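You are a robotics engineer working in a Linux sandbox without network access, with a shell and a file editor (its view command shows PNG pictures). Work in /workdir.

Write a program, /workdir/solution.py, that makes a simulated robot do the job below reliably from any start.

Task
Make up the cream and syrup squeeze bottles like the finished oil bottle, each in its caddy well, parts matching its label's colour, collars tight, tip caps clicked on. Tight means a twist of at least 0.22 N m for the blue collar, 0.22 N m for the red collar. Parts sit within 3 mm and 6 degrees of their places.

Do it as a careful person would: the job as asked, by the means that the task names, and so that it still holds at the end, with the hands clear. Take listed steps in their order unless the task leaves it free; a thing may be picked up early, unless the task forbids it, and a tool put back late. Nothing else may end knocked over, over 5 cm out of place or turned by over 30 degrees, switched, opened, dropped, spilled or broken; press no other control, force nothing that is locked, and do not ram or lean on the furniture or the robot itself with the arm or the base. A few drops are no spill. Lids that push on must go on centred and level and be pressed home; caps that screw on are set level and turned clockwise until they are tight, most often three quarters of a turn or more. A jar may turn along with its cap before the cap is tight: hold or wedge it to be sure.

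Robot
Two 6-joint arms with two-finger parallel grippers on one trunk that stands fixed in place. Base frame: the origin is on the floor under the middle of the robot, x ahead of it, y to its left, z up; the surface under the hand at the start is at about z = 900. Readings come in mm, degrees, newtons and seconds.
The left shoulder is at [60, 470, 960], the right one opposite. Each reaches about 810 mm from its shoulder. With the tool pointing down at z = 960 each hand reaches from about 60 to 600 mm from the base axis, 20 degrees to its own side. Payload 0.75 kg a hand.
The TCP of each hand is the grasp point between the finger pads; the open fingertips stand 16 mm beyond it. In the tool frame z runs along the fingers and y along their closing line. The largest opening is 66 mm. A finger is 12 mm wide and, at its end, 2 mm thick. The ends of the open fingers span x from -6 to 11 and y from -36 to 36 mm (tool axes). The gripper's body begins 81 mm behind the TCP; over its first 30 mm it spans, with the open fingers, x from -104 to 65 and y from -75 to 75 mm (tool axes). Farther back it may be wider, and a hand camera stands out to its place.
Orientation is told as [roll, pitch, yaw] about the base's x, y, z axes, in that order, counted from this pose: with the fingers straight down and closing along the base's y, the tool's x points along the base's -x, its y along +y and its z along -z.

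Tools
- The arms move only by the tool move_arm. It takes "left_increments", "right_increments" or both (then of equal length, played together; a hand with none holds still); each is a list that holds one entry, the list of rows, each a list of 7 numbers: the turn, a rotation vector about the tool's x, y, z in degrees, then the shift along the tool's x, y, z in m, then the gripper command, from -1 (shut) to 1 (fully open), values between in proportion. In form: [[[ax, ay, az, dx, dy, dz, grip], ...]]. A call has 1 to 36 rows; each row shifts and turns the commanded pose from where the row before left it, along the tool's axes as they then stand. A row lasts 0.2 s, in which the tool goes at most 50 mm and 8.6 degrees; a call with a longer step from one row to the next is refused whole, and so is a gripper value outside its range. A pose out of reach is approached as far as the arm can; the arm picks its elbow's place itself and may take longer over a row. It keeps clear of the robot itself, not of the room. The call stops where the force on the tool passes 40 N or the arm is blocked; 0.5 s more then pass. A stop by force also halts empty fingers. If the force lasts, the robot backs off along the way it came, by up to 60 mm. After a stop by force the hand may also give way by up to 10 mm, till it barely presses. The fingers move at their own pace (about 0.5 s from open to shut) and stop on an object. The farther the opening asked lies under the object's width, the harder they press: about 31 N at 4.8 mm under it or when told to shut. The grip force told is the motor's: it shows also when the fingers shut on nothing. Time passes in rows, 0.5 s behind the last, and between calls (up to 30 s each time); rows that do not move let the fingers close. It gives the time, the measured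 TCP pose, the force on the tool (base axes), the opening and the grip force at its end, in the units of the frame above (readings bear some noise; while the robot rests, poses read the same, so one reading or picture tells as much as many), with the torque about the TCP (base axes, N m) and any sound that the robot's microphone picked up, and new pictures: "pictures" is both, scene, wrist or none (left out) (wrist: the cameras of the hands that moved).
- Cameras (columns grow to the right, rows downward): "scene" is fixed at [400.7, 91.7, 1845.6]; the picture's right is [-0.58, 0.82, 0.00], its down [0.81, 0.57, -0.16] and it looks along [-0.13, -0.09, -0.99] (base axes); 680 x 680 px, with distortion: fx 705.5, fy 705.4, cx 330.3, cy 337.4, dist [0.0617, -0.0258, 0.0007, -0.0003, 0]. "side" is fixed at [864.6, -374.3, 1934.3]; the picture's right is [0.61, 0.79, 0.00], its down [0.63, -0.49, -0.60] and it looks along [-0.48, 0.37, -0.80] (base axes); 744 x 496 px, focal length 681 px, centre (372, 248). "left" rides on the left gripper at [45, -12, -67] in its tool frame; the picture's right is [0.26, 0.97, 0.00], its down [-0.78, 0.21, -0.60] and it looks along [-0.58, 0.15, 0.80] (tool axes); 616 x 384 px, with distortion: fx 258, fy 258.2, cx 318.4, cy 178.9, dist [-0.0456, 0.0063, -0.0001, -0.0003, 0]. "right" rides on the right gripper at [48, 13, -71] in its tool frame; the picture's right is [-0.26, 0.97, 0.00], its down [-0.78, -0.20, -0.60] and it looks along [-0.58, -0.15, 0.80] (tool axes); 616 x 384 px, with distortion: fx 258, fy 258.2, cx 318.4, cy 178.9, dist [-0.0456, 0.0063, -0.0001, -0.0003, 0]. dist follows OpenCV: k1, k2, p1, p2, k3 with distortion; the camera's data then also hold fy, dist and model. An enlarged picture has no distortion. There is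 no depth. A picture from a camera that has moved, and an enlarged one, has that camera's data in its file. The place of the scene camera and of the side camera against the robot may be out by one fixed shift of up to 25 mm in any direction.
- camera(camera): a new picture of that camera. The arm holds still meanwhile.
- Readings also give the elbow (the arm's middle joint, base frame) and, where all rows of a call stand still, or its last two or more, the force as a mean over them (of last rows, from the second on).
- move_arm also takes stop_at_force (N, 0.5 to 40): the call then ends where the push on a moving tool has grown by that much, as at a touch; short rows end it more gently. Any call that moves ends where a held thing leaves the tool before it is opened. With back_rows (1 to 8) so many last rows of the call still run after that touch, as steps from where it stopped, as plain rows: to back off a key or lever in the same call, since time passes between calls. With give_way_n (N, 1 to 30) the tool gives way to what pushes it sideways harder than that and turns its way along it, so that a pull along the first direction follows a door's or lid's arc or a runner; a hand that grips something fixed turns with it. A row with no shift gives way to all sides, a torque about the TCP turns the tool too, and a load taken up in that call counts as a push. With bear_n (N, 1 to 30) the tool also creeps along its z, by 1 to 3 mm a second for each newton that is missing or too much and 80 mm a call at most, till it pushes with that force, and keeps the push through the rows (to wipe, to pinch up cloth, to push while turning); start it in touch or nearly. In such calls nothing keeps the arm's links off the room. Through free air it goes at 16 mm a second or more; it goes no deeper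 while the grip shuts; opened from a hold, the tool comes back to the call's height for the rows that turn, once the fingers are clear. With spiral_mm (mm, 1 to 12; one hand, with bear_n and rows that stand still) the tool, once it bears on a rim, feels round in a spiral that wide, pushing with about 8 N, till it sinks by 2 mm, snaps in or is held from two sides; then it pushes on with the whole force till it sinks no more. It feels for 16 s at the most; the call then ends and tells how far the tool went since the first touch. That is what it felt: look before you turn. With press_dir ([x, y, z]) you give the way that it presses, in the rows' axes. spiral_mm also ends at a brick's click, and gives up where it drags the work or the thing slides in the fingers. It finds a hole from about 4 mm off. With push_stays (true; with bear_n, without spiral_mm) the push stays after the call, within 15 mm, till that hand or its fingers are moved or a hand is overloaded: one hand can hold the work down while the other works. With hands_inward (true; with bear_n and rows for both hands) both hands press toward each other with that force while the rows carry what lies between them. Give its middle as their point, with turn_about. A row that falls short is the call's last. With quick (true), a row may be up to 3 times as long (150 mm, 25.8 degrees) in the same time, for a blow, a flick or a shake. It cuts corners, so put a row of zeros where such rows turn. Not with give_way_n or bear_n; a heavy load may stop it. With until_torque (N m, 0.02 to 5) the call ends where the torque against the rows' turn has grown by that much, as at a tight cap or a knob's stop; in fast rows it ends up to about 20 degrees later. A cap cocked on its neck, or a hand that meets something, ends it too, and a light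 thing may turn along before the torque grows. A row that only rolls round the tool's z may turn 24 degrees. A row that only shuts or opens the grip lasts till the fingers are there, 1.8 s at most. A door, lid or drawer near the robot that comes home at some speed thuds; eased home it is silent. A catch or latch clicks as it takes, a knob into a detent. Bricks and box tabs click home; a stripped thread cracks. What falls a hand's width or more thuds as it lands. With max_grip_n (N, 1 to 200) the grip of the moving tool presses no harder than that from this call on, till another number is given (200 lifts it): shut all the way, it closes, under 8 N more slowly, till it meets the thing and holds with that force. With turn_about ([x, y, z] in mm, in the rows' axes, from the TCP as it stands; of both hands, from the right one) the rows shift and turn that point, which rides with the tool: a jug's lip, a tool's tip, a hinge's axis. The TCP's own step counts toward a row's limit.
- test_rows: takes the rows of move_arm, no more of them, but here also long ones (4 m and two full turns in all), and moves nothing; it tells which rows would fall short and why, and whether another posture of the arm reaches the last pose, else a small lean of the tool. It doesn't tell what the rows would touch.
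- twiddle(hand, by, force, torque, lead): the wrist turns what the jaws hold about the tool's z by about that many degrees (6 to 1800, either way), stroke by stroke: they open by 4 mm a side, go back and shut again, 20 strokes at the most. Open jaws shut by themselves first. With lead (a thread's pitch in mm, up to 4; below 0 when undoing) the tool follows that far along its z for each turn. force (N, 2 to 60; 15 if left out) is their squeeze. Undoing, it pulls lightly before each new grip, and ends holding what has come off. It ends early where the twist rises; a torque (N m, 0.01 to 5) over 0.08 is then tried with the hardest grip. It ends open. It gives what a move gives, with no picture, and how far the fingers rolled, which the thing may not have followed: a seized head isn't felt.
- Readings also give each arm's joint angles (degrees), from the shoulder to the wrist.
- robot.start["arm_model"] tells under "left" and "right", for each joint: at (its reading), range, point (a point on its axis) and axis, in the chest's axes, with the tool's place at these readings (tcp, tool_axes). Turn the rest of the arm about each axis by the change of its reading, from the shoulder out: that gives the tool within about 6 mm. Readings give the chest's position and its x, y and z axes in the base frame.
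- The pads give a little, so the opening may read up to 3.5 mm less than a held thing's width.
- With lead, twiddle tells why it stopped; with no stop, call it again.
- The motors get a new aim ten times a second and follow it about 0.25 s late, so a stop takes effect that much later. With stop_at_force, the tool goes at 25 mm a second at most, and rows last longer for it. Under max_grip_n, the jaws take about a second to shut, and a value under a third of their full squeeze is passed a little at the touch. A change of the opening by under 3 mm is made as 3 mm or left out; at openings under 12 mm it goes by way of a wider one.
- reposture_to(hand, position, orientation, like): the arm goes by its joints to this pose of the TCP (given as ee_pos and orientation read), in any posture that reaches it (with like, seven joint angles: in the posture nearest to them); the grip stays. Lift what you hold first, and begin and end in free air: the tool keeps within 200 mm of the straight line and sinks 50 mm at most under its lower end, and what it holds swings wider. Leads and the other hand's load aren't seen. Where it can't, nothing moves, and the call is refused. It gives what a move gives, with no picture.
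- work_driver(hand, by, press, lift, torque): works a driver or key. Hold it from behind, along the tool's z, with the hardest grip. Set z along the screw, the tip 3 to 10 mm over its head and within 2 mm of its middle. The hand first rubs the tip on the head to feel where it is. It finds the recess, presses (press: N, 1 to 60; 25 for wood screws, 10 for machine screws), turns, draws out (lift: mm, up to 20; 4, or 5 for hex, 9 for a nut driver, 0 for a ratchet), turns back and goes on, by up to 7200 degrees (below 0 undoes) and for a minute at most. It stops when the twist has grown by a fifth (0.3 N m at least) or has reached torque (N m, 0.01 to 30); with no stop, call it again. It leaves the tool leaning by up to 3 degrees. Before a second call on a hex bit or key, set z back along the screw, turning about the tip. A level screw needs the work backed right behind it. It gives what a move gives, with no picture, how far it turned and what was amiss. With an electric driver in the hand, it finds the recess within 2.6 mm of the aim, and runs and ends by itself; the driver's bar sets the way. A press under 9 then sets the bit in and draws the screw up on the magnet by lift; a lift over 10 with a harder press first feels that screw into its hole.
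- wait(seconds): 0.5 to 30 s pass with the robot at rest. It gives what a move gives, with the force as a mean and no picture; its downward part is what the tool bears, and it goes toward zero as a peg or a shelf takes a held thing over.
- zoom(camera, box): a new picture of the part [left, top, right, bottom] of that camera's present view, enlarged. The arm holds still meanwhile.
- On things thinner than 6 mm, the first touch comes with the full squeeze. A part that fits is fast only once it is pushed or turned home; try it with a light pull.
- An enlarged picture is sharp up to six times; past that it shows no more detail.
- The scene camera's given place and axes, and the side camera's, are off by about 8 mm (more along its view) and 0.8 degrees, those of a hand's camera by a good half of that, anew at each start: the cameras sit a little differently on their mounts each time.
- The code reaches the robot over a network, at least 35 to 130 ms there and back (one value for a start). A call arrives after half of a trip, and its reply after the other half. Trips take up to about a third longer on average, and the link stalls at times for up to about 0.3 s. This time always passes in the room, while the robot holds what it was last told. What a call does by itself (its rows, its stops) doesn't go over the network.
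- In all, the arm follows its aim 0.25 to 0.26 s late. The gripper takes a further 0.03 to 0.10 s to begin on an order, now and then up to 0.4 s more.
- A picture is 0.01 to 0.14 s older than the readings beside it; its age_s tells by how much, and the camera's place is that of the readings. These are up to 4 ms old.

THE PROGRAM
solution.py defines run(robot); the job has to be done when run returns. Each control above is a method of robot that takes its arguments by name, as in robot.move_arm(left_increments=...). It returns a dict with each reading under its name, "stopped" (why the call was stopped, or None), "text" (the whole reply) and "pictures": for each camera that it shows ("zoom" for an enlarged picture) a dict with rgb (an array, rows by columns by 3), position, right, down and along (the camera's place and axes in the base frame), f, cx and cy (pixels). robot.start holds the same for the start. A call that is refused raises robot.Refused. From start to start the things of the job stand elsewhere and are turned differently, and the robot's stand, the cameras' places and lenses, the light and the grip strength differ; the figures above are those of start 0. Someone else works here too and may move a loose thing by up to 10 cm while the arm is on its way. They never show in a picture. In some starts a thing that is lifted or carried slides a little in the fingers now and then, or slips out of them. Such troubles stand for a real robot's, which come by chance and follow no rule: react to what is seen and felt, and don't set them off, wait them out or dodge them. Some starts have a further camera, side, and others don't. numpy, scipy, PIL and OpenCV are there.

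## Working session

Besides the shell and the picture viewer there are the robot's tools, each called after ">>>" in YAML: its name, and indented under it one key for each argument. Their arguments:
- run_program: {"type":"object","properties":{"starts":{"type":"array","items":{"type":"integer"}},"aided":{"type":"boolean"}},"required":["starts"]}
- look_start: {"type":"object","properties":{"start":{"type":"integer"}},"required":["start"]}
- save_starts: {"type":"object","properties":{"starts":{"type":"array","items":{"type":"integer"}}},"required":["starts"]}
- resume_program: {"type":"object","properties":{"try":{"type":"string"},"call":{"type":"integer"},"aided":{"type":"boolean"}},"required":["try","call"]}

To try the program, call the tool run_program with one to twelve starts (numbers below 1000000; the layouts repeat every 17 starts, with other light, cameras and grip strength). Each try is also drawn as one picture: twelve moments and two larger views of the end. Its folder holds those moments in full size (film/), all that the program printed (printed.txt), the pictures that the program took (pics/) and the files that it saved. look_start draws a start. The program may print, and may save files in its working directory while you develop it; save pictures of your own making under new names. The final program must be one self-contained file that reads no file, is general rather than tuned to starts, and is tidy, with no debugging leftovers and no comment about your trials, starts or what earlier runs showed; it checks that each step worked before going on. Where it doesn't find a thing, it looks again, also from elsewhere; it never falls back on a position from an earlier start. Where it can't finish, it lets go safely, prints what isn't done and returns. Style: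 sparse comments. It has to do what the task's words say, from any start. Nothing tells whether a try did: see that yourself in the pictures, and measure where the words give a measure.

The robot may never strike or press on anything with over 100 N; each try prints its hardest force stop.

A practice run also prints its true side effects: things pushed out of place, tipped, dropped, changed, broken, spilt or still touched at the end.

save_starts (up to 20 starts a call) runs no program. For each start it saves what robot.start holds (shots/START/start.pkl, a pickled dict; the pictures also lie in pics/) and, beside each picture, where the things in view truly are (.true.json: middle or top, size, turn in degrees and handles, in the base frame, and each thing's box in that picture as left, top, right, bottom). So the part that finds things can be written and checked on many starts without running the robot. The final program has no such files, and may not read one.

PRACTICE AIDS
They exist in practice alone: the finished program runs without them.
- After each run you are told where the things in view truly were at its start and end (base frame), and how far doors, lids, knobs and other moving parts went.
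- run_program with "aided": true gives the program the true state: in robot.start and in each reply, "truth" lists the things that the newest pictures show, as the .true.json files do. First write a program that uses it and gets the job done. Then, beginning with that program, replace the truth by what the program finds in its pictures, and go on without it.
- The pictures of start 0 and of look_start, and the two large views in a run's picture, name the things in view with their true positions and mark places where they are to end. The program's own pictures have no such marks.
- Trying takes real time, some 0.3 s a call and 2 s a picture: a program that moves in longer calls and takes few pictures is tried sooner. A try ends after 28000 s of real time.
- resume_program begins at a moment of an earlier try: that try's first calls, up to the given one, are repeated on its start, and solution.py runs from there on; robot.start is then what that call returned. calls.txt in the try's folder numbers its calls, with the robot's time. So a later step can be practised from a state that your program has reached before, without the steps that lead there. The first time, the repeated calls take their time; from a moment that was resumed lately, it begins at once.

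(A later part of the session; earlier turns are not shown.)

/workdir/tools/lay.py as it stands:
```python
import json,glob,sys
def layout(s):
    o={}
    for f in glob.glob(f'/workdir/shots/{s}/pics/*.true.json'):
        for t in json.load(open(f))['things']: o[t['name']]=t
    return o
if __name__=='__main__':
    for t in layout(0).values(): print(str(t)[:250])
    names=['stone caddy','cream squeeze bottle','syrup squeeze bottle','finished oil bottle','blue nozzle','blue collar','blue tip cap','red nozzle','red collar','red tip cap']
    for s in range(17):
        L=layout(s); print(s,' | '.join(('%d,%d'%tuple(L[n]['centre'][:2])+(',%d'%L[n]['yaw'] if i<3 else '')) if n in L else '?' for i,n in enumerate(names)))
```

```bash
cd /workdir && cat build.sh; echo ---; cat tools/res.sh; echo ---; cat parts/a_geometry.py parts/b_model.py
```

```text
#!/bin/sh
cd /workdir && cat parts/[a-z]_*.py > dev/sol.py
---
#!/bin/sh
# res.sh [checkpoint file]: point solution.py at the dev build
if [ -n "$1" ]; then echo "import sys; sys.path.insert(0,'/workdir/dev')
import hook
run=hook.resume('/workdir/runs/$1')" > /workdir/solution.py
else echo "import sys; sys.path.insert(0,'/workdir/dev')
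import hook
run=hook.wrap_run()" > /workdir/solution.py; fi
/workdir/build.sh
---
"""Makes up the cream and syrup squeeze bottles in their caddy wells.

Units are mm, degrees and newtons; poses are 4 x 4 matrices. One Kalman filter holds the errors of
the arms and cameras and the places of the things, and is corrected by their outlines in pictures.
"""
import itertools
from types import SimpleNamespace

import cv2
import numpy as np
from scipy.signal import fftconvolve
from scipy.spatial.transform import Rotation

inv, norm = np.linalg.inv, np.linalg.norm
RANDOM = np.random.default_rng(0)

TABLE = 900.0
SIGN = {'left': -1, 'right': 1}
PLAIN, RED, BLUE, GREEN, DARK = range(5)


def kind_of(name):
    return name.split()[-1]


def colour_of(name):
    return {'red': RED, 'blue': BLUE, 'green': GREEN}.get(name.split()[0], PLAIN)


# ---------------------------------------------------------------- geometry

def shift(x=0.0, y=0.0, z=0.0):
    pose = np.eye(4)
    pose[:3, 3] = x, y, z
    return pose


def turn(axis, angle):
    i, j = {'x': (1, 2), 'y': (2, 0), 'z': (0, 1)}[axis]
    pose = np.eye(4)
    pose[i, i] = pose[j, j] = np.cos(np.radians(angle))
    pose[j, i] = np.sin(np.radians(angle))
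    pose[i, j] = -pose[j, i]
    return pose


def swung(yaw, pitch):
    """Rotation matrices for a turn about z followed by one about the new y, in radians."""
    cy, sy, cp, sp = np.cos(yaw), np.sin(yaw), np.cos(pitch), np.sin(pitch)
    return np.stack([cy * cp, -sy, cy * sp, sy * cp, cy, sy * sp, -sp, 0 * sp, cp], -1).reshape(np.shape(yaw) + (3, 3))


def carry(pose, points):
    return points @ pose[:3, :3].T + pose[:3, 3]


def wrap(angle, period=360.0):
    return (angle + period / 2) % period - period / 2


def bearing(vector):
    return np.degrees(np.arctan2(vector[1], vector[0]))


def lean(pose):
    return np.degrees(np.arccos(np.clip(pose[2, 2], -1, 1)))


def turn_between(a, b):
    return Rotation.from_matrix(a[:3, :3].T @ b[:3, :3]).as_rotvec(degrees=True)


def on_table(x, y, yaw=0.0):
    return shift(x, y, TABLE) @ turn('z', yaw)


def ring(z, half_x, half_y=None, corner=None, x=0.0, y=0.0):
    """A rounded rectangle at height z; a circle if only half_x is given."""
    half_y, corner = half_y or half_x, corner or half_x
    angles = np.radians(np.add.outer(np.arange(4) * 90, np.linspace(0, 90, 11)).ravel())
    quadrants = np.repeat([[1, 1], [-1, 1], [-1, -1], [1, -1]], 11, axis=0)
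    flat = quadrants * [half_x - corner, half_y - corner] + corner * np.c_[np.cos(angles), np.sin(angles)]
    return np.c_[flat + [x, y], np.full(len(flat), z)]


class Shape:
    """A stack of rings. Painted sections bear the thing's colour; marks are rims of holes in its top."""

    def __init__(self, levels, painted=None, creases=(), marks=()):
        self.rings = np.array([ring(*level) for level in levels])
        self.marks = [ring(*mark) for mark in marks]
        self.creases = list(creases)
        low, high = self.rings[:-1], self.rings[1:]
        normals = np.cross(np.roll(high, -1, 1) - low, high - np.roll(low, -1, 1))
        for j in range(1, normals.shape[1] + 1):
            j %= normals.shape[1]
            flat = norm(normals[:, j], axis=1) < 1e-6
            normals[flat, j] = normals[flat, j - 1]
        self.normals = normals / norm(normals, axis=2, keepdims=True)
        self.offsets = (self.normals * low).sum(2)
        self.solid = solid = np.flatnonzero(high[:, 0, 2] > low[:, 0, 2])
        ends = np.tile([[0, 0, -1.0], [0, 0, 1.0]], (len(solid), 1, 1))
        self.planes = np.concatenate([self.normals[solid], ends], axis=1)
        self.limits = np.c_[self.offsets[solid], -low[solid, 0, 2], high[solid, 0, 2]]
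        self.painted = np.array([painted is None or k in painted for k in solid])
        points = self.rings.reshape(-1, 3)
        self.middle = (points.min(0) + points.max(0)) / 2
        self.radius = norm(points - self.middle, axis=1).max()
        self.height = points[:, 2].max()

    def edges(self, eye):
        """End points of the silhouette, crease and mark segments as seen from eye."""
        count = self.rings.shape[1]
        faces = np.vstack([np.full(count, eye[2] < self.rings[0, 0, 2]), self.normals @ eye > self.offsets,
                           np.full(count, eye[2] > self.height)])
        level = faces[1:] != faces[:-1]
        for k in self.creases:
            level[k] |= faces[k] | faces[k + 1]
        upright = faces[1:-1] != np.roll(faces[1:-1], 1, 1)
        marks = self.marks if eye[2] > self.height else []
        starts = [self.rings[level], self.rings[:-1][upright]] + marks
        ends = [np.roll(self.rings, -1, 1)[level], self.rings[1:][upright]] + [np.roll(m, -1, 0) for m in marks]
        return np.concatenate(starts), np.concatenate(ends)

    def cast(self, eye, rays, grow):
        """Distance along each unit ray to the shape (inf for a miss), and whether paint is hit."""
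        depth, paint = np.full(len(rays), np.inf), np.zeros(len(rays), bool)
        near = norm(np.cross(self.middle - eye, rays), axis=1) < self.radius + grow
        if near.any():
            slope = np.einsum('nj,kfj->nkf', rays[near], self.planes, optimize=True) + 1e-12
            reach = (self.limits + grow - self.planes @ eye) / slope
            enter = np.where(slope < 0, reach, -np.inf).max(2)
            leave = np.where(slope > 0, reach, np.inf).min(2)
            hits = np.where((enter < leave) & (leave > 0), enter, np.inf)
            depth[near], paint[near] = hits.min(1), self.painted[hits.argmin(1)]
        return depth, paint


def finger_shape(side, levels):
    return Shape([(z, (x1 - x0) / 2, (y1 - y0) / 2, 0.05, (x0 + x1) / 2, side * (y0 + y1) / 2)
                  for z, x0, x1, y0, y1 in levels])


WELL_X, CADDY_TOP = 48.0, 35.5
BODY = [(0, 20.9, 20.9, 8.0), (2.9, 23.57, 23.57, 9.5), (51.6, 23.57, 23.57, 9.5), (87.4, 23.57, 23.57, 9.5),
        (97.3, 23.3, 23.3, 9.5), (101.9, 21.8, 21.8, 12.9), (108.8, 15.2), (108.8, 14.3)]
SHAPES = {
    'caddy': Shape([(1.8, 91.9, 41.9, 6), (CADDY_TOP, 91.9, 41.9, 6)], painted=(), creases=[1],
                   marks=[(CADDY_TOP, 24.37, 24.37, 0.3, x) for x in (-WELL_X, WELL_X)]),
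    'bottle': Shape(BODY + [(123.9, 14.3)], painted=[2], creases=[2, 3], marks=[(123.9, 12.0)]),
    'nozzle': Shape([(0, 9.9), (8.6, 9.9), (8.6, 14.08), (10.8, 14.08), (10.8, 8), (25.1, 8), (36.7, 3.34),
                     (46.4, 3.33), (49.7, 2.2)]),
    'collar': Shape([(0, 19.24), (15, 19.24), (15.8, 17.8)], marks=[(15.8, 9.08)]),
    'cap': Shape([(0, 7.4), (15.5, 7.4), (17.8, 6)]),
    'oil': Shape(BODY + [(113.2, 14.3), (113.2, 19.24), (128.2, 19.24), (129, 17.8), (129, 8), (140, 8),
                         (151.8, 3.4), (151.8, 7.4), (167.3, 7.4), (169.6, 6)],
                 painted=[2, *range(8, 17)], creases=[2, 3]),
}
FINGER_TIP = [(-20, -14.48, 15.52, 3.49, 17.83), (16.1, -1.64, 8.22, -0.09, 1.99)]
FINGER_ROOT = [(-81, -30, 28, 0, 38), (-50, -28, 28, 1, 37), (-19, -15, 17, 2.5, 19.5)]


# ---------------------------------------------------------------- kinematics and state estimate

UPPER_ARM, ELBOW_OFFSET, FOREARM, HAND = 300.0, 59.55, 300.0, 200.0


def shoulder(side):
    return np.array([60.0, -470.0 * SIGN[side], 960.0])


def links(side, q):
    s = SIGN[side]
    return [turn('z', s * q[0]), turn('y', q[1]), shift(ELBOW_OFFSET, 0, UPPER_ARM) @ turn('y', q[2]),
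            shift(z=FOREARM) @ turn('z', s * q[3]), turn('y', q[4]), turn('z', s * q[5])]


def forward(side, q):
    return np.linalg.multi_dot([shift(*shoulder(side)), *links(side, q), shift(z=HAND)])


def inverse(side, poses):
    """Joint angles for one pose or an array of them, with the arm stretched toward those out of reach."""
    wrist = poses[..., :3, 3] - HAND * poses[..., :3, 2] - shoulder(side)
    span, upper = norm(wrist, axis=-1), np.hypot(UPPER_ARM, ELBOW_OFFSET)
    swing = np.arctan2(wrist[..., 1], wrist[..., 0])
    slope = np.arccos(wrist[..., 2] / span)
    a = np.arccos(np.clip((upper ** 2 + span ** 2 - FOREARM ** 2) / (2 * upper * span), -1, 1))
    b = np.arccos(np.clip((FOREARM ** 2 + span ** 2 - upper ** 2) / (2 * FOREARM * span), -1, 1))
    bend, s = np.arctan2(ELBOW_OFFSET, UPPER_ARM), SIGN[side]
    rest = np.swapaxes(swung(swing, slope + b), -1, -2) @ poses[..., :3, :3]
    return np.degrees(np.stack([
        s * swing, slope - a - bend, a + b + bend, s * np.arctan2(rest[..., 1, 2], rest[..., 0, 2]),
        np.arccos(np.clip(rest[..., 2, 2], -1, 1)), s * np.arctan2(rest[..., 2, 1], -rest[..., 2, 0])], -1))


def variance(spread):
    return np.diag(np.r_[np.radians(spread[:3]), spread[3:]] ** 2)


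class Model:
    """A tree of frames, each with a nominal pose in its parent and a small estimated error."""

    WOBBLE = (0.12, 0.12, 0.12, 0.4, 0.4, 0.4)

    def __init__(self):
        self.parent, self.nominal, self.slot, self.things, self.joints = {}, {}, {}, {}, {}
        self.x, self.P = np.zeros(0), np.zeros((0, 0))

    def put(self, name, parent, nominal, spread):
        """Places a frame anew; spread is the standard error of its three turns and three shifts."""
        if name not in self.slot:
            self.slot[name] = slice(len(self.x), len(self.x) + 6)
            self.x, self.P = np.pad(self.x, (0, 6)), np.pad(self.P, (0, 6))
        i = self.slot[name]
        self.parent[name], self.nominal[name] = parent, nominal
        self.x[i] = self.P[i] = self.P[:, i] = 0
        self.loosen(name, spread)

    def loosen(self, name, spread):
        i = self.slot[name]
        self.P[i, i] += variance(spread)

    def snapshot(self):
        return {key: value.copy() for key, value in vars(self).items()}

    def restore(self, snapshot):
        vars(self).update({key: value.copy() for key, value in snapshot.items()})

    def add_thing(self, name, parent, nominal, spread):
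        self.things[name] = SHAPES[kind_of(name)], colour_of(name)
        self.put(name, parent, nominal, spread)

    def add_arm(self, side, mount):
        self.put(side + ' base', None, shift(*shoulder(side)), (0.5, 0.5, 0.1, 7, 4, 3))
        parent = side + ' base'
        for k, (axis, error) in enumerate(zip((2, 1, 1, 2, 1, 2), (0.7, 0.6, 0.6, 3.2, 2.5, 2.8))):
            spread = np.array([0.05, 0.05, 0.05, 0.5, 0.5, 0.5])
            spread[axis] = error
            self.put(f'{side} {k}', parent, np.eye(4), spread)
            parent = f'{side} {k}'
        self.put(side + ' tool', parent, shift(z=HAND), self.WOBBLE)
        self.put(side, side + ' tool', mount, (0.5, 0.5, 0.5, 3.5, 3.5, 9))
        for sign in (-1, 1):
            for part, levels in (('finger', FINGER_TIP), ('knuckle', FINGER_ROOT)):
                name = f'{side} {part} {sign}'
                self.put(name, side + ' tool', np.eye(4), (0, 0, 0, 0.05, 0.15, 0.05))
                self.things[name] = finger_shape(sign, levels), DARK

    def set_arm(self, side, q, opening):
        """Poses an arm as read. What the joint errors leave unexplained fades as the arm moves on."""
        keep = np.exp(-norm(q - self.joints.get(side, q)) / 40)
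        i = self.slot[side + ' tool']
        self.x[i] *= keep
        self.P[i] *= keep
        self.P[:, i] *= keep
        self.P[i, i] += (1 - keep ** 2) * variance(self.WOBBLE)
        self.joints[side] = q
        for k, link in enumerate(links(side, q)):
            self.nominal[f'{side} {k}'] = link
        for sign, part in itertools.product((-1, 1), ('finger', 'knuckle')):
            self.nominal[f'{side} {part} {sign}'] = shift(y=sign * opening / 2)

    def error(self, name):
        x = self.x[self.slot[name]]
        pose = shift(*x[3:])
        pose[:3, :3] = cv2.Rodrigues(x[:3])[0]
        return pose

    def local(self, name):
        return self.nominal[name] @ self.error(name)

    def pose(self, name):
        return np.eye(4) if name is None else self.pose(self.parent[name]) @ self.local(name)

    def jacobian(self, name):
        """How the frame's twist about the origin depends on the state."""
        jacobian, pose = np.zeros((6, len(self.x))), self.pose(name)
        while name is not None:
            axes, before = pose[:3, :3], pose @ inv(self.error(name))
            jacobian[:, self.slot[name]] = np.block(
                [[axes, np.zeros((3, 3))], [np.cross(pose[:3, 3], axes.T).T, before[:3, :3]]])
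            pose, name = before @ inv(self.nominal[name]), self.parent[name]
        return jacobian

    def tool_at(self, side, q):
        pose = self.pose(side + ' base')
        for k, link in enumerate(links(side, q)):
            pose = pose @ link @ self.error(f'{side} {k}')
        return pose @ self.local(side + ' tool')

    def joints_for(self, side, pose):
        """The joint readings at which the tool truly has this pose."""
        q = ideal = inverse(side, pose)
        for _ in range(4):
            q = q + ideal - inverse(side, self.tool_at(side, q))
        return q
```

```bash
cd /workdir && cat dev/dbg.py dev/fake.py dev/data.py dev/t12.py dev/t15.py; ls runs runs/015_start0 | head -80; ls shots | tr '\n' ' '
```

```text
import os
os.environ.setdefault('OMP_NUM_THREADS','1'); os.environ.setdefault('OPENBLAS_NUM_THREADS','1')
import sys,pickle,time,json
sys.path[:0]=['/workdir/dev','/workdir/tools']
import sol
from sol import *
from mont import mont
np.set_printoptions(precision=2,suppress=True,linewidth=170)
NAMES={'stone caddy':'caddy','cream squeeze bottle':'blue bottle','syrup squeeze bottle':'red bottle','finished oil bottle':'green oil'}
for c in('red','blue'): NAMES.update({c+' nozzle':c+' nozzle',c+' collar':c+' collar',c+' tip cap':c+' cap'})
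def truths(tr):
    if isinstance(tr,dict): tr=tr.values()
    return {NAMES[t['name']]:t for t in tr if t['name'] in NAMES}
def paint(fit,scale=1,flip=None,text=''):
    v=fit.view; im=cv2.resize(np.clip(v.image,0,255).astype(np.uint8)[...,::-1].copy(),None,fx=scale,fy=scale,interpolation=cv2.INTER_CUBIC)
    for n,l in fit.lines.items():
        for u,ch in zip(l.pixels,l.channel): cv2.circle(im,tuple(np.round(((u+.5)*scale-.5)*16).astype(int)),14,(0,255,0) if ch else (255,0,255),-1,cv2.LINE_AA,4)
    flip=v.camera in SIGN if flip is None else flip
    if flip: im=im[::-1,::-1].copy()
    for n,l in fit.lines.items():
        u=l.pixels.mean(0); u=(v.size-u if flip else u)*scale
        if hasattr(l,'quality'): cv2.putText(im,'%.2f'%l.quality,tuple(u.astype(int)),0,0.45,(0,255,255),1,cv2.LINE_AA)
    cv2.putText(im,text,(4,14),0,0.5,(255,255,255),1,cv2.LINE_AA)
    return im
def reading(r,side):
    T=shift(*r[side+'_ee_pos']); T[:3,:3]=Rotation.from_euler('xyz',r[side+'_orientation'],degrees=True).as_matrix()@np.diag([-1.,1,-1]); return T
from data import *
class Fake:
    """serves pictures of one recorded station; zooms from its tiles"""
    def __init__(s,D): s.D=D; s.start=dict(D['start'],pictures=dict(D['start_pictures'])); s.zooms=0
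    def goto(s,st):
        s.st=st; p=st['picture']; v=view_of(s.D,st); big=cv2.resize(v.image,None,fx=3,fy=3,interpolation=cv2.INTER_CUBIC)
        for t in st['tiles']:
            k=3*p['f']/t['f']; M=np.array([[k,0,3*p['cx']-.5-k*(t['cx']-.5)],[0,k,3*p['cy']-.5-k*(t['cy']-.5)]])
            w=cv2.warpAffine(t['rgb'].astype(np.float32),M,big.shape[1::-1],borderMode=cv2.BORDER_REPLICATE); a=cv2.warpAffine(np.ones(t['rgb'].shape[:2],np.float32),M,big.shape[1::-1])>.2; G=np.polyfit(np.log(w[a][::37].ravel()+8),np.log(big[a][::37].clip(0).ravel()+8),1); big[a]=np.exp(np.polyval(G,np.log(w[a]+8)))-8
        s.big=big
    def camera(s,camera): return {'pictures':{camera:s.st['picture']}}
    def zoom(s,camera,box):
        s.zooms+=1; p=s.st['picture']; l,t,r,b=box
        return {'pictures':{'zoom':dict({k:p[k] for k in('position','right','down','along')},rgb=s.big[3*t:3*b,3*l:3*r].clip(0,255),f=3*p['f'],cx=3*(p['cx']-l),cy=3*(p['cy']-t))}}
from dbg import *
import glob
FILES=sorted(glob.glob('/workdir/runs/01[23]_*/data.pkl'))
def load(k): return pickle.load(open(FILES[k],'rb'))
def mount_of(D,s): return inv(reading(D['start'],s))@picture_pose(D['start_pictures'][s])
def view_of(D,st,pic=None):
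    pic=pic or st['picture']; c=st['cam']
    return View(c,pic,(inverse(c,picture_pose(pic)@inv(mount_of(D,c))),st['opening']) if c in SIGN else None)
def base_model(D):
    m=Model()
    for s in SIGN: m.add_arm(s,mount_of(D,s)); m.set_arm(s,inverse(s,reading(D['start'],s)),66)
    for c in('scene','side'):
        if c in D['start_pictures']: m.put(c,None,picture_pose(D['start_pictures'][c]),(.8,.8,.8,14,14,14))
    return m
from fake import *
LOG=[]; SU=[]; FITS=[]; ims=[]
run0=Fit.run
def run1(f):
    q=run0(f); f.q=min(q.values(),default=0); FITS.append(f); return q
Fit.run=run1
c0=Eyes.confirm
def c1(e,view,name,pose,*a):
    FITS.clear(); ok=c0(e,view,name,pose,*a); last=max(FITS,key=lambda f:f.q); l=last.lines.get(name); err=norm(pose[:2,3]-TR[name]['centre'][:2])
    if len(sys.argv)==2: print('  ',name,ok,['%.2f/%.0f'%(f.q,getattr(f,'surprise',0)) for f in FITS],e.model.x[e.model.slot[view.camera]]*[57,57,57,1,1,1])
    if l is not None:
        LOG.append((name,err<60 and min(TR,key=lambda n:norm((pose[:2,3]-OFF)-TR[n]['centre'][:2]))==name,ok,l.quality,l.share,*l.parts,len(e.robot.st['tiles'])>0))
        if LOG[-1][1]!=ok or(ok and l.quality<.72): im=paint(last,text='%d %s %s'%(k,name,LOG[-1][1])); ims.append(cv2.resize(im,None,fx=300/im.shape[0],fy=300/im.shape[0]))
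    return ok
Eyes.confirm=c1
for k in map(int,sys.argv[1:]) if sys.argv[1:] else range(17):
    D=load(k); TR=D['truth']; r=Fake(D); t0=time.time(); OFF=0
    if k%2: r.start['pictures'].pop('side')
    m=Model(); arms={s:Arm(r,m,s) for s in SIGN}; e=Eyes(r,m,arms); o=''
    for st in D['stations']:
        c=st['cam']
        if c not in SIGN and c not in e.fixed: continue
        r.goto(st); v=e.wide(c)
        if v.arm: e.register(v,[f'{c} finger {j}' for j in(-1,1)])
        if st['tag']=='P': continue
        seen,absent=e.register(v); SU.append(FITS[-1].surprise if seen else 0); e.search(v); e.read_labels(v); o+=' %s%d/%d'%(st['tag'][:2],len(seen),len(e.sought))+''.join('!'+n for n in absent)
    E=np.array([m.pose(n)[:2,3]-TR[n]['centre'][:2] for n in THINGS if n not in e.sought]); T=m.pose('caddy')
    print(k,o,'err',E.mean(0).round(1),abs(E-E.mean(0)).max().round(1),'blue',e.blue_end()*np.sign(np.cos(np.radians(bearing(T[:3,0])-TR['caddy']['yaw']))),'z',r.zooms,'%.0fs'%(time.time()-t0),flush=True)
pickle.dump(LOG,open('/workdir/dev/log12.pkl','wb')); cv2.imwrite('/workdir/view/a.png',mont(ims[:12],4))
for kind in SHAPES:
  for tr in(1,0):
    a=np.array([l[2:] for l in LOG if kind_of(l[0])==kind and l[1]==tr],float)
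    if len(a): print(kind,tr,len(a),'ok %.2f'%a[:,0].mean(),np.percentile(a[:,1:7],5 if tr else 100,axis=0),np.median(a[:,1:7],0))
print('surprise',np.percentile(SU,[50,90,100]))
from fake import *
from lay import layout
ims=[]
for k in map(int,sys.argv[1:]) if sys.argv[1:] else range(17):
    TR=truths(layout(k)); t0=time.time(); D=load(k); p=D['stations'][0]['picture']; v=View('scene',p); spots=bare_spots(v,picture_pose(p))
    im=v.image.astype(np.uint8)[...,::-1].copy()
    for i,s in enumerate(spots): cv2.putText(im,str(i),tuple(v.project(carry(inv(picture_pose(p)),np.r_[s,900])).astype(int)+[-8,6]),0,.6,(255,0,255),2)
    ims.append(im)
    P={n:on_table(*t['centre'][:2],t['yaw']) for n,t in TR.items()}
    order,blocked,later=plan_job(P,-1,spots); o='%.0fs '%(time.time()-t0)
    for n in blocked:
        p=plan_relay(kind_of(n),P[n],later[n],obstacles_of(P,n),obstacles_of(later,n),spots); o+=' aside %s %.0f'%(n,p.cost)
        if p.cost<NO_WAY: P[n]=p.spot
    for n in order:
        ob=obstacles_of(P,n); p=plan_move(kind_of(n),P[n],later[n],ob,spots); P[n]=later[n]
        o+=' %s%s/%s%d:%.0f%s'%(n[0],n.split()[1][:2],p.side[0],p.tilt,p.cost,('*' if p.spot is not None else '')+('N' if p.grip.cost else ''))
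        if 'collar' in n: p=plan_strokes(P[n],ob); o+=' [%s%d %d:%.0f]'%(p.side[0],p.tilt,p.first-p.last,p.cost) if p.cost<NO_WAY else ' [none]'
    print(k,len(spots),o,flush=True)
cv2.imwrite('/workdir/view/a.png',mont(ims[:12],4,.55))
runs:
002_start0
003_start0
004_start0
004_start12
004_start16
004_start3
005_start0
005_start12
005_start16
005_start3
006_start2
007_start0
008_start0
009_start0
010_start0
011_start0
012_start102
012_start103
012_start104
012_start105
012_start106
012_start107
012_start108
012_start109
012_start110
013_start111
013_start112
013_start113
013_start114
013_start115
013_start116
013_start117
013_start118
014_start0
015_start0

runs/015_start0:
calls.txt
ck_111.pkl
ck_139.pkl
ck_27.pkl
ck_377.pkl
ck_422.pkl
ck_457.pkl
ck_486.pkl
ck_514.pkl
ck_754.pkl
ck_82.pkl
dbg
film
film.png
log.pkl
log.txt
pics
printed.txt
solution.py
0 1 10 11 12 13 14 15 16 2 3 4 5 6 7 8 9 
```

View /workdir/start0/pics/000_side.png

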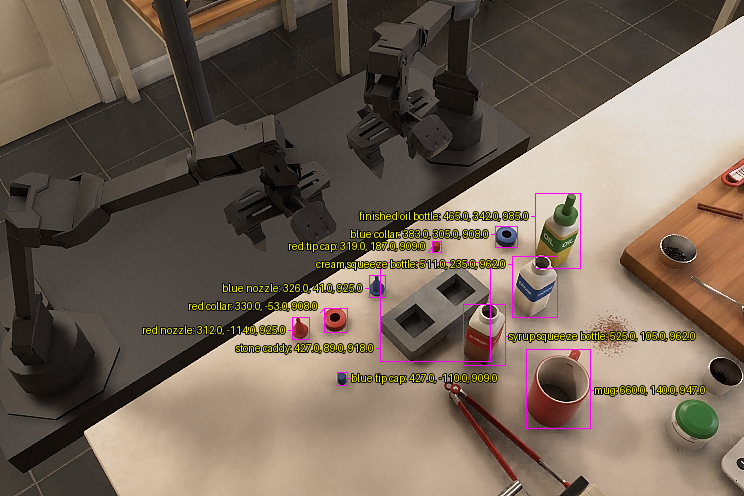

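```bash
cd /workdir && grep -E '==|!!|FAILED|TROUBLE|CRASH' runs/015_start0/log.txt | cut -c1-260; awk '/^\[(37[7-9]|3[89][0-9]|4[01][0-9]|42[0-2]) /' runs/015_start0/log.txt | cut -c1-200
```

```text
[27 61s] == fit red bottle (checkpoint 27) real 13s cpu 15s pics 1
[27 61s] == transfer red bottle {'cost': 1.6, 'side': 'left', 'grip': 78.5, 'tilt': 35.0, 'take': -69.8, 'put': -87.3, 'spot': None} (checkpoint 27) real 13s cpu 15s pics 1
[82 147s] == fit red nozzle (checkpoint 82) real 104s cpu 29s pics 12
[82 147s] == transfer red nozzle {'cost': 8.3, 'side': 'left', 'grip': 22, 'tilt': 28.0, 'take': -66.4, 'put': -61.0, 'spot': None} (checkpoint 82) real 104s cpu 30s pics 12
[111 186s] == fit red collar (checkpoint 111) real 151s cpu 37s pics 20
[111 186s] == transfer red collar {'cost': 0.1, 'side': 'left', 'grip': 11.5, 'tilt': 35.0, 'take': -62.5, 'put': -49.1, 'spot': None} (checkpoint 111) real 151s cpu 37s pics 20
[139 226s] == tighten red collar (checkpoint 139) real 206s cpu 46s pics 28
[377 503s] == fit red cap (checkpoint 377) real 518s cpu 61s pics 41
[377 503s] == transfer red cap {'cost': 0.7, 'side': 'left', 'grip': 12.5, 'tilt': 28.0, 'take': -47.3, 'put': -49.0, 'spot': None} (checkpoint 377) real 519s cpu 61s pics 41
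[388 518s]   pic68 left ccad:0.89/0.3 bbot:0.80/0.4 rcap:0.98/0.1 S3 FAILED {'blue collar': 0.12}
[392 527s]   pic70 left rcol:0.98/0.3 rnoz:0.95/0.2 bcap:1.00/0.1 rcap:1.00/0.3 S1 FAILED {'red bottle': 0.07}
[422 558s] == fit blue bottle (checkpoint 422) real 626s cpu 71s pics 49
[422 558s] == transfer blue bottle {'cost': 2.6, 'side': 'left', 'grip': 78.5, 'tilt': 28.0, 'take': -5.3, 'put': -87.4, 'spot': None} (checkpoint 422) real 627s cpu 71s pics 49
[457 605s] == fit blue nozzle (checkpoint 457) real 708s cpu 81s pics 57
[457 605s] == transfer blue nozzle {'cost': 7.9, 'side': 'left', 'grip': 22, 'tilt': 28.0, 'take': -58.0, 'put': -42.1, 'spot': None} (checkpoint 457) real 709s cpu 81s pics 57
[486 644s] == fit blue collar (checkpoint 486) real 763s cpu 90s pics 65
[486 644s] == transfer blue collar {'cost': 0.4, 'side': 'left', 'grip': 11.5, 'tilt': 35.0, 'take': -2.6, 'put': -42.1, 'spot': None} (checkpoint 486) real 764s cpu 91s pics 65
[514 683s] == tighten blue collar (checkpoint 514) real 830s cpu 99s pics 73
[517 689s]   pic98 left ccad:1.00/0.3 goil:0.83/0.3 bcol:0.99/0.3 rcol:0.85/0.3 bnoz:0.91/0.2 rnoz:1.00/0.3 bbot:0.83/0.4 rcap:0.99/0.2 S4 FAILED {'red bottle': 0.09}
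[754 964s] == fit blue cap (checkpoint 754) real 1367s cpu 115s pics 86
[754 964s] == transfer blue cap {'cost': 1.7, 'side': 'left', 'grip': 12.5, 'tilt': 42.0, 'take': -33.5, 'put': -42.0, 'spot': None} (checkpoint 754) real 1367s cpu 115s pics 86
[795 1016s] !! stopped=None | left joints allow a turn about the tool's z of: [170.0, -170.0] heard: snap
[377 503s]     l 4 [ 411.8   65.4 1087.1  -49.    28. ] miss [0.3  0.13 0.48] turn 0.3 F [ 3.4 -3.  -2.7] Tz -0.03 w51.8 +---++ 
[377 503s] == fit red cap (checkpoint 377) real 518s cpu 61s pics 41
[377 503s] == transfer red cap {'cost': 0.7, 'side': 'left', 'grip': 12.5, 'tilt': 28.0, 'take': -47.3, 'put': -49.0, 'spot': None} (checkpoint 377) real 519s cpu 61s pics 41
[379 508s]     l 9 [ 276.8  235.1 1028.4  -47.3   28. ] miss [-0.69 -0.44 -4.16] turn 0.8 F [ 5.7 -6.8  2.8] Tz -0.01 w36.8 --++-- 
[380 508s]   pic66 left ccad:0.98/0.5 goil:0.86/0.7 bcol:0.94/0.7 rcol:0.91/0.6 bnoz:0.94/0.4 rnoz:0.86/0.6 bbot:0.84/0.6 rbot:0.93/0.5 rcap:1.00/0.6 S6 
[381 510s]     l 3 [300.6 209.2 962.2 -47.3  28. ] miss [ 2.14 -0.3   0.99] turn 0.2 F [0.  0.  5.8] Tz -0.01 w36.8 ++++-- 
[382 510s]   pic67 left ccad:1.00/0.2 goil:1.00/0.2 bcol:0.91/0.2 rcol:0.93/0.3 rnoz:0.95/0.2 bbot:0.77/0.2 rbot:0.79/0.3 rcap:1.00/0.2 S5 
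[382 510s]     red cap in None local [317.47 191.15 900.  ] lean 0.0 | at [317.47 191.15 900.  ] lean 0.0 | true [319.0, 187.0] z900.0 yaw -82 tilt 0
[383 513s]     l 3 [308.7 200.7 940.1 -47.3  28. ] miss [ 1.82 -1.55  1.55] turn 0.7 F [-2.8  2.9  2.6] Tz -0.06 w36.8 -+++-- 
[384 514s]     l 2 [312.5 196.6 929.5 -47.3  28. ] miss [-0.13  0.31 -0.35] turn 0.2 F [-5.1  4.1  0.8] Tz -0.04 w36.8 -+-+-- 
[385 515s]     l 1 [315.  193.8 922.5 -47.3  28. ] miss [-0.32  0.43 -0.48] turn 0.2 F [-1.7  1.8  3.8] Tz -0.01 w36.8 +++--+ 
[387 518s]     l 5 [315.  193.8 947.5 -47.3  28. ] miss [-1.36  0.03  1.73] turn 0.7 F [ 2.2 -0.2 -6.5] Tz 0.05 w13.8 ----++ 
[388 518s]   pic68 left ccad:0.89/0.3 bbot:0.80/0.4 rcap:0.98/0.1 S3 FAILED {'blue collar': 0.12}
[388 518s]     red cap in left tool local [ 8.11 -0.05 21.8 ] lean 152.4 | at [318.46 191.7  922.46] lean 0.5 | true [320.0, 188.0] z922.0 yaw -81 tilt 0
[389 524s]     l 12 [ 392.4   87.8 1115.7  -49.    27.6] miss [-0.96  1.41  1.61] turn 0.5 F [-5.   5.3 -4.2] Tz 0.00 w13.8 ++--++ 
[390 524s]   pic69 left ccad:1.00/0.3 rcol:1.00/0.1 rnoz:0.92/0.1 rbot:0.93/0.2 bcap:1.00/0.3 rcap:0.95/0.4 S4 
[390 524s]     red cap in left tool local [ 7.8  -0.1  22.04] lean 152.6 | at [ 395.51   84.03 1090.87] lean 0.6 | true [397.0, 79.0] z1091.0 yaw -80 tilt 1
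[390 524s]     red nozzle in red bottle local [  0.1   -0.06 115.  ] lean 0.1 | at [ 427.87   46.93 1023.06] lean 0.2 | true [428.0, 42.0] z1023.0 yaw 125 tilt 0
[391 527s]     l 6 [ 425.7   49.6 1109.8  -49.    27.4] miss [ 0.02  1.13 -1.16] turn 0.1 F [ 11.5 -11.1   8.3] Tz -0.02 w13.8 +-+--+ 
[392 527s]   pic70 left rcol:0.98/0.3 rnoz:0.95/0.2 bcap:1.00/0.1 rcap:1.00/0.3 S1 FAILED {'red bottle': 0.07}
[392 527s]     red cap in left tool local [ 7.63 -0.01 22.26] lean 152.5 | at [ 427.79   45.62 1087.79] lean 0.1 | true [428.0, 40.0] z1088.0 yaw -80 tilt 1
[392 527s]     red nozzle in red bottle local [  0.09  -0.05 115.  ] lean 0.1 | at [ 427.86   46.93 1023.07] lean 0.2 | true [428.0, 42.0] z1023.0 yaw 125 tilt 0
[393 529s]     l 1 [ 425.4   49.7 1103.9  -49.    27.5] miss [0.53 0.86 0.99] turn 0.2 F [ 10.5 -13.2   7.1] Tz -0.01 w13.8 --++-- 
[394 530s]     l 1 [ 425.5   49.7 1100.9  -49.    27.5] miss [-0.97  0.36 -0.91] turn 0.2 F [ 11.  -12.1   7.1] Tz 0.02 w13.8 --+--- 
[395 530s]   pic71 left rcol:0.99/0.2 rnoz:1.00/0.2 rbot:0.67/0.3 bcap:1.00/0.2 rcap:0.98/0.0 S3 
[395 530s]     red cap in left tool local [ 7.64  0.01 22.23] lean 152.9 | at [ 428.82   46.37 1078.4 ] lean 0.6 | true [429.0, 41.0] z1078.0 yaw -80 tilt 0
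[396 532s]     l 1 [ 425.6   49.6 1098.4  -49.    27.1] miss [-0.58  0.13 -0.82] turn 0.3 F [ 11.3 -10.5   5.6] Tz 0.00 w13.8 +-+--+ 
[397 533s]     l 1 [ 425.6   49.6 1098.4  -49.    27.1] miss [ 0.41 -0.2   0.98] turn 0.3 F [ 12.  -11.7   6.2] Tz -0.06 w13.8 +-+-++ 
[398 534s]     l 1 [ 425.6   49.6 1098.4  -49.    27.1] miss [ 0.69 -0.33 -0.34] turn 0.3 F [ 0.1 -0.9 -3.9] Tz 0.04 w13.8 ---++- 
[399 535s]     l 1 [ 425.6   49.6 1098.4  -49.    27.1] miss [-0.07 -0.71 -0.91] turn 0.3 F [ 7.8 -9.7  3.3] Tz 0.02 w13.8 --++-- 
[400 536s]     l 1 [ 425.6   49.6 1098.4  -49.    27.1] miss [-1.17  0.2   0.2 ] turn 0.5 F [ 11.7 -11.7   6.8] Tz -0.04 w13.8 +-+--+ 
[401 536s]     l 1 [ 425.6   49.6 1098.4  -49.    27.1] miss [ 2.07  0.22 -0.61] turn 0.2 F [ 3.4 -3.1 -2.1] Tz 0.03 w13.8 +--++- 
[402 538s]     l 1 [ 425.6   49.6 1098.4  -49.    27.1] miss [-0.55  0.02 -0.76] turn 0.5 F [ 10.4 -10.5   5.3] Tz -0.07 w13.8 --+--- 
[403 539s]     l 2 [ 425.6   49.6 1092.9  -49.    27.1] miss [-0.48 -0.21  0.84] turn 0.2 F [ 11.  -12.    5.7] Tz -0.04 w13.8 --++-+ T
[404 540s]     l 2 [ 425.6   49.6 1087.4  -49.    27.1] miss [-0.45 -0.11  2.06] turn 0.2 F [ 11.4 -12.9   6.6] Tz -0.01 w13.8 --++-- T
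[405 541s]     l 2 [ 425.6   49.6 1081.9  -49.    27.1] miss [ 0.41 -0.02 -2.57] turn 0.6 F [ 8.  -8.9  4.7] Tz 0.03 w13.8 +-++-- T
[406 541s]   pic72 left rcol:1.00/0.2 rnoz:0.96/0.3 rbot:0.92/0.3 bcap:1.00/0.2 rcap:0.96/0.0 S2 
[406 541s]     red cap in left tool local [ 7.62  0.01 22.25] lean 152.8 | at [ 427.46   47.07 1061.21] lean 0.5 | true [428.0, 42.0] z1061.0 yaw -80 tilt 1
[407 543s]     l 1 [ 425.5   49.6 1079.9  -49.    27.2] miss [ 0.45  0.01 -4.7 ] turn 0.5 F [ 5.4 -6.   1.7] Tz -0.01 w13.8 --++-+ T
[408 544s]     l 1 [ 425.5   49.6 1077.9  -49.    27.2] miss [ 0.46 -0.09 -6.7 ] turn 0.5 F [ 7.4 -8.2  5.7] Tz -0.04 w13.8 --++-- T
[409 545s]     l 1 [ 425.5   49.6 1075.9  -49.    27.2] miss [-0.16  0.08 -8.49] turn 0.7 F [  9.3 -10.2   9. ] Tz -0.02 w13.8 --++-- T
[410 546s]     l 1 [ 425.5   49.6 1073.9  -49.    27.2] miss [  0.05  -0.06 -10.48] turn 0.8 F [  9.2 -10.9   9.8] Tz 0.04 w13.8 --++-- T
[411 547s]     l 1 [ 425.5   49.6 1071.9  -49.    27.2] miss [  0.18  -0.24 -12.46] turn 0.8 F [-0.4 -0.3  1.5] Tz 0.07 w13.8 --++-- T
[412 548s]     l 1 [ 425.6   49.6 1069.9  -49.    27.2] miss [  0.3   -0.32 -14.51] turn 0.8 F [ 5.1 -4.4  5.2] Tz -0.06 w13.8 +-+--- T
[413 549s]     l 1 [ 425.6   49.6 1067.9  -49.    27.2] miss [  0.97  -1.6  -16.92] turn 0.4 F [-8.   7.9 -3.8] Tz 0.04 w13.8 --++-- T
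[414 550s]     l 1 [ 425.6   49.6 1065.9  -49.    27.2] miss [  0.25  -0.83 -18.51] turn 0.4 F [-5.7  6.9 -3. ] Tz -0.01 w13.8 --++-- T
[415 551s]     l 1 [ 425.6   49.6 1063.9  -49.    27.2] miss [ -0.25  -0.03 -20.19] turn 0.6 F [-4.1  3.7  0.7] Tz 0.08 w13.8 --++-- T
[416 552s]     l 1 [ 425.6   49.6 1061.9  -49.    27.2] miss [ -0.66   0.51 -22.18] turn 0.7 F [ 3.4 -3.6 10.2] Tz -0.02 w13.8 +-++-- T
[417 553s]     l 1 [ 425.6   49.6 1059.9  -49.    27.2] miss [ -0.09  -0.08 -24.21] turn 0.4 F [-1.9  1.4  5.4] Tz 0.01 w13.8 +-++-- T
[418 554s]     l 3 [ 425.5   49.6 1081.4  -49.    27.2] miss [ 2.21 -1.34 -9.15] turn 1.3 F [-4.8  4.6 -6.1] Tz 0.04 w13.8 +--++- 
[420 556s]     l 2 [ 422.5   53.1 1092.3  -49.    27.2] miss [-1.28  1.19  5.22] turn 0.7 F [-8.5 11.2 -5.8] Tz 0.02 w36.8 ++--++ 
[421 558s]     l 4 [ 412.    65.1 1126.5  -49.    27.2] miss [-1.7   1.47  7.31] turn 0.8 F [ 0.5 -1.2 -5.4] Tz -0.01 w36.8 +---++ 
[422 558s]   pic73 left rcol:0.99/0.4 rnoz:1.00/0.5 rbot:0.88/0.3 bcap:1.00/0.4 rcap:0.98/1.6 S3 
[422 558s]     red cap in red nozzle local [-0.3  -0.1  37.69] lean 0.1 | at [ 428.07   46.48 1060.77] lean 0.3 | true [428.0, 41.0] z1061.0 yaw -84 tilt 0
[422 558s] == fit blue bottle (checkpoint 422) real 626s cpu 71s pics 49
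[422 558s] == transfer blue bottle {'cost': 2.6, 'side': 'left', 'grip': 78.5, 'tilt': 28.0, 'take': -5.3, 'put': -87.4, 'spot': None} (checkpoint 422) real 627s cpu 71s pics 49
```

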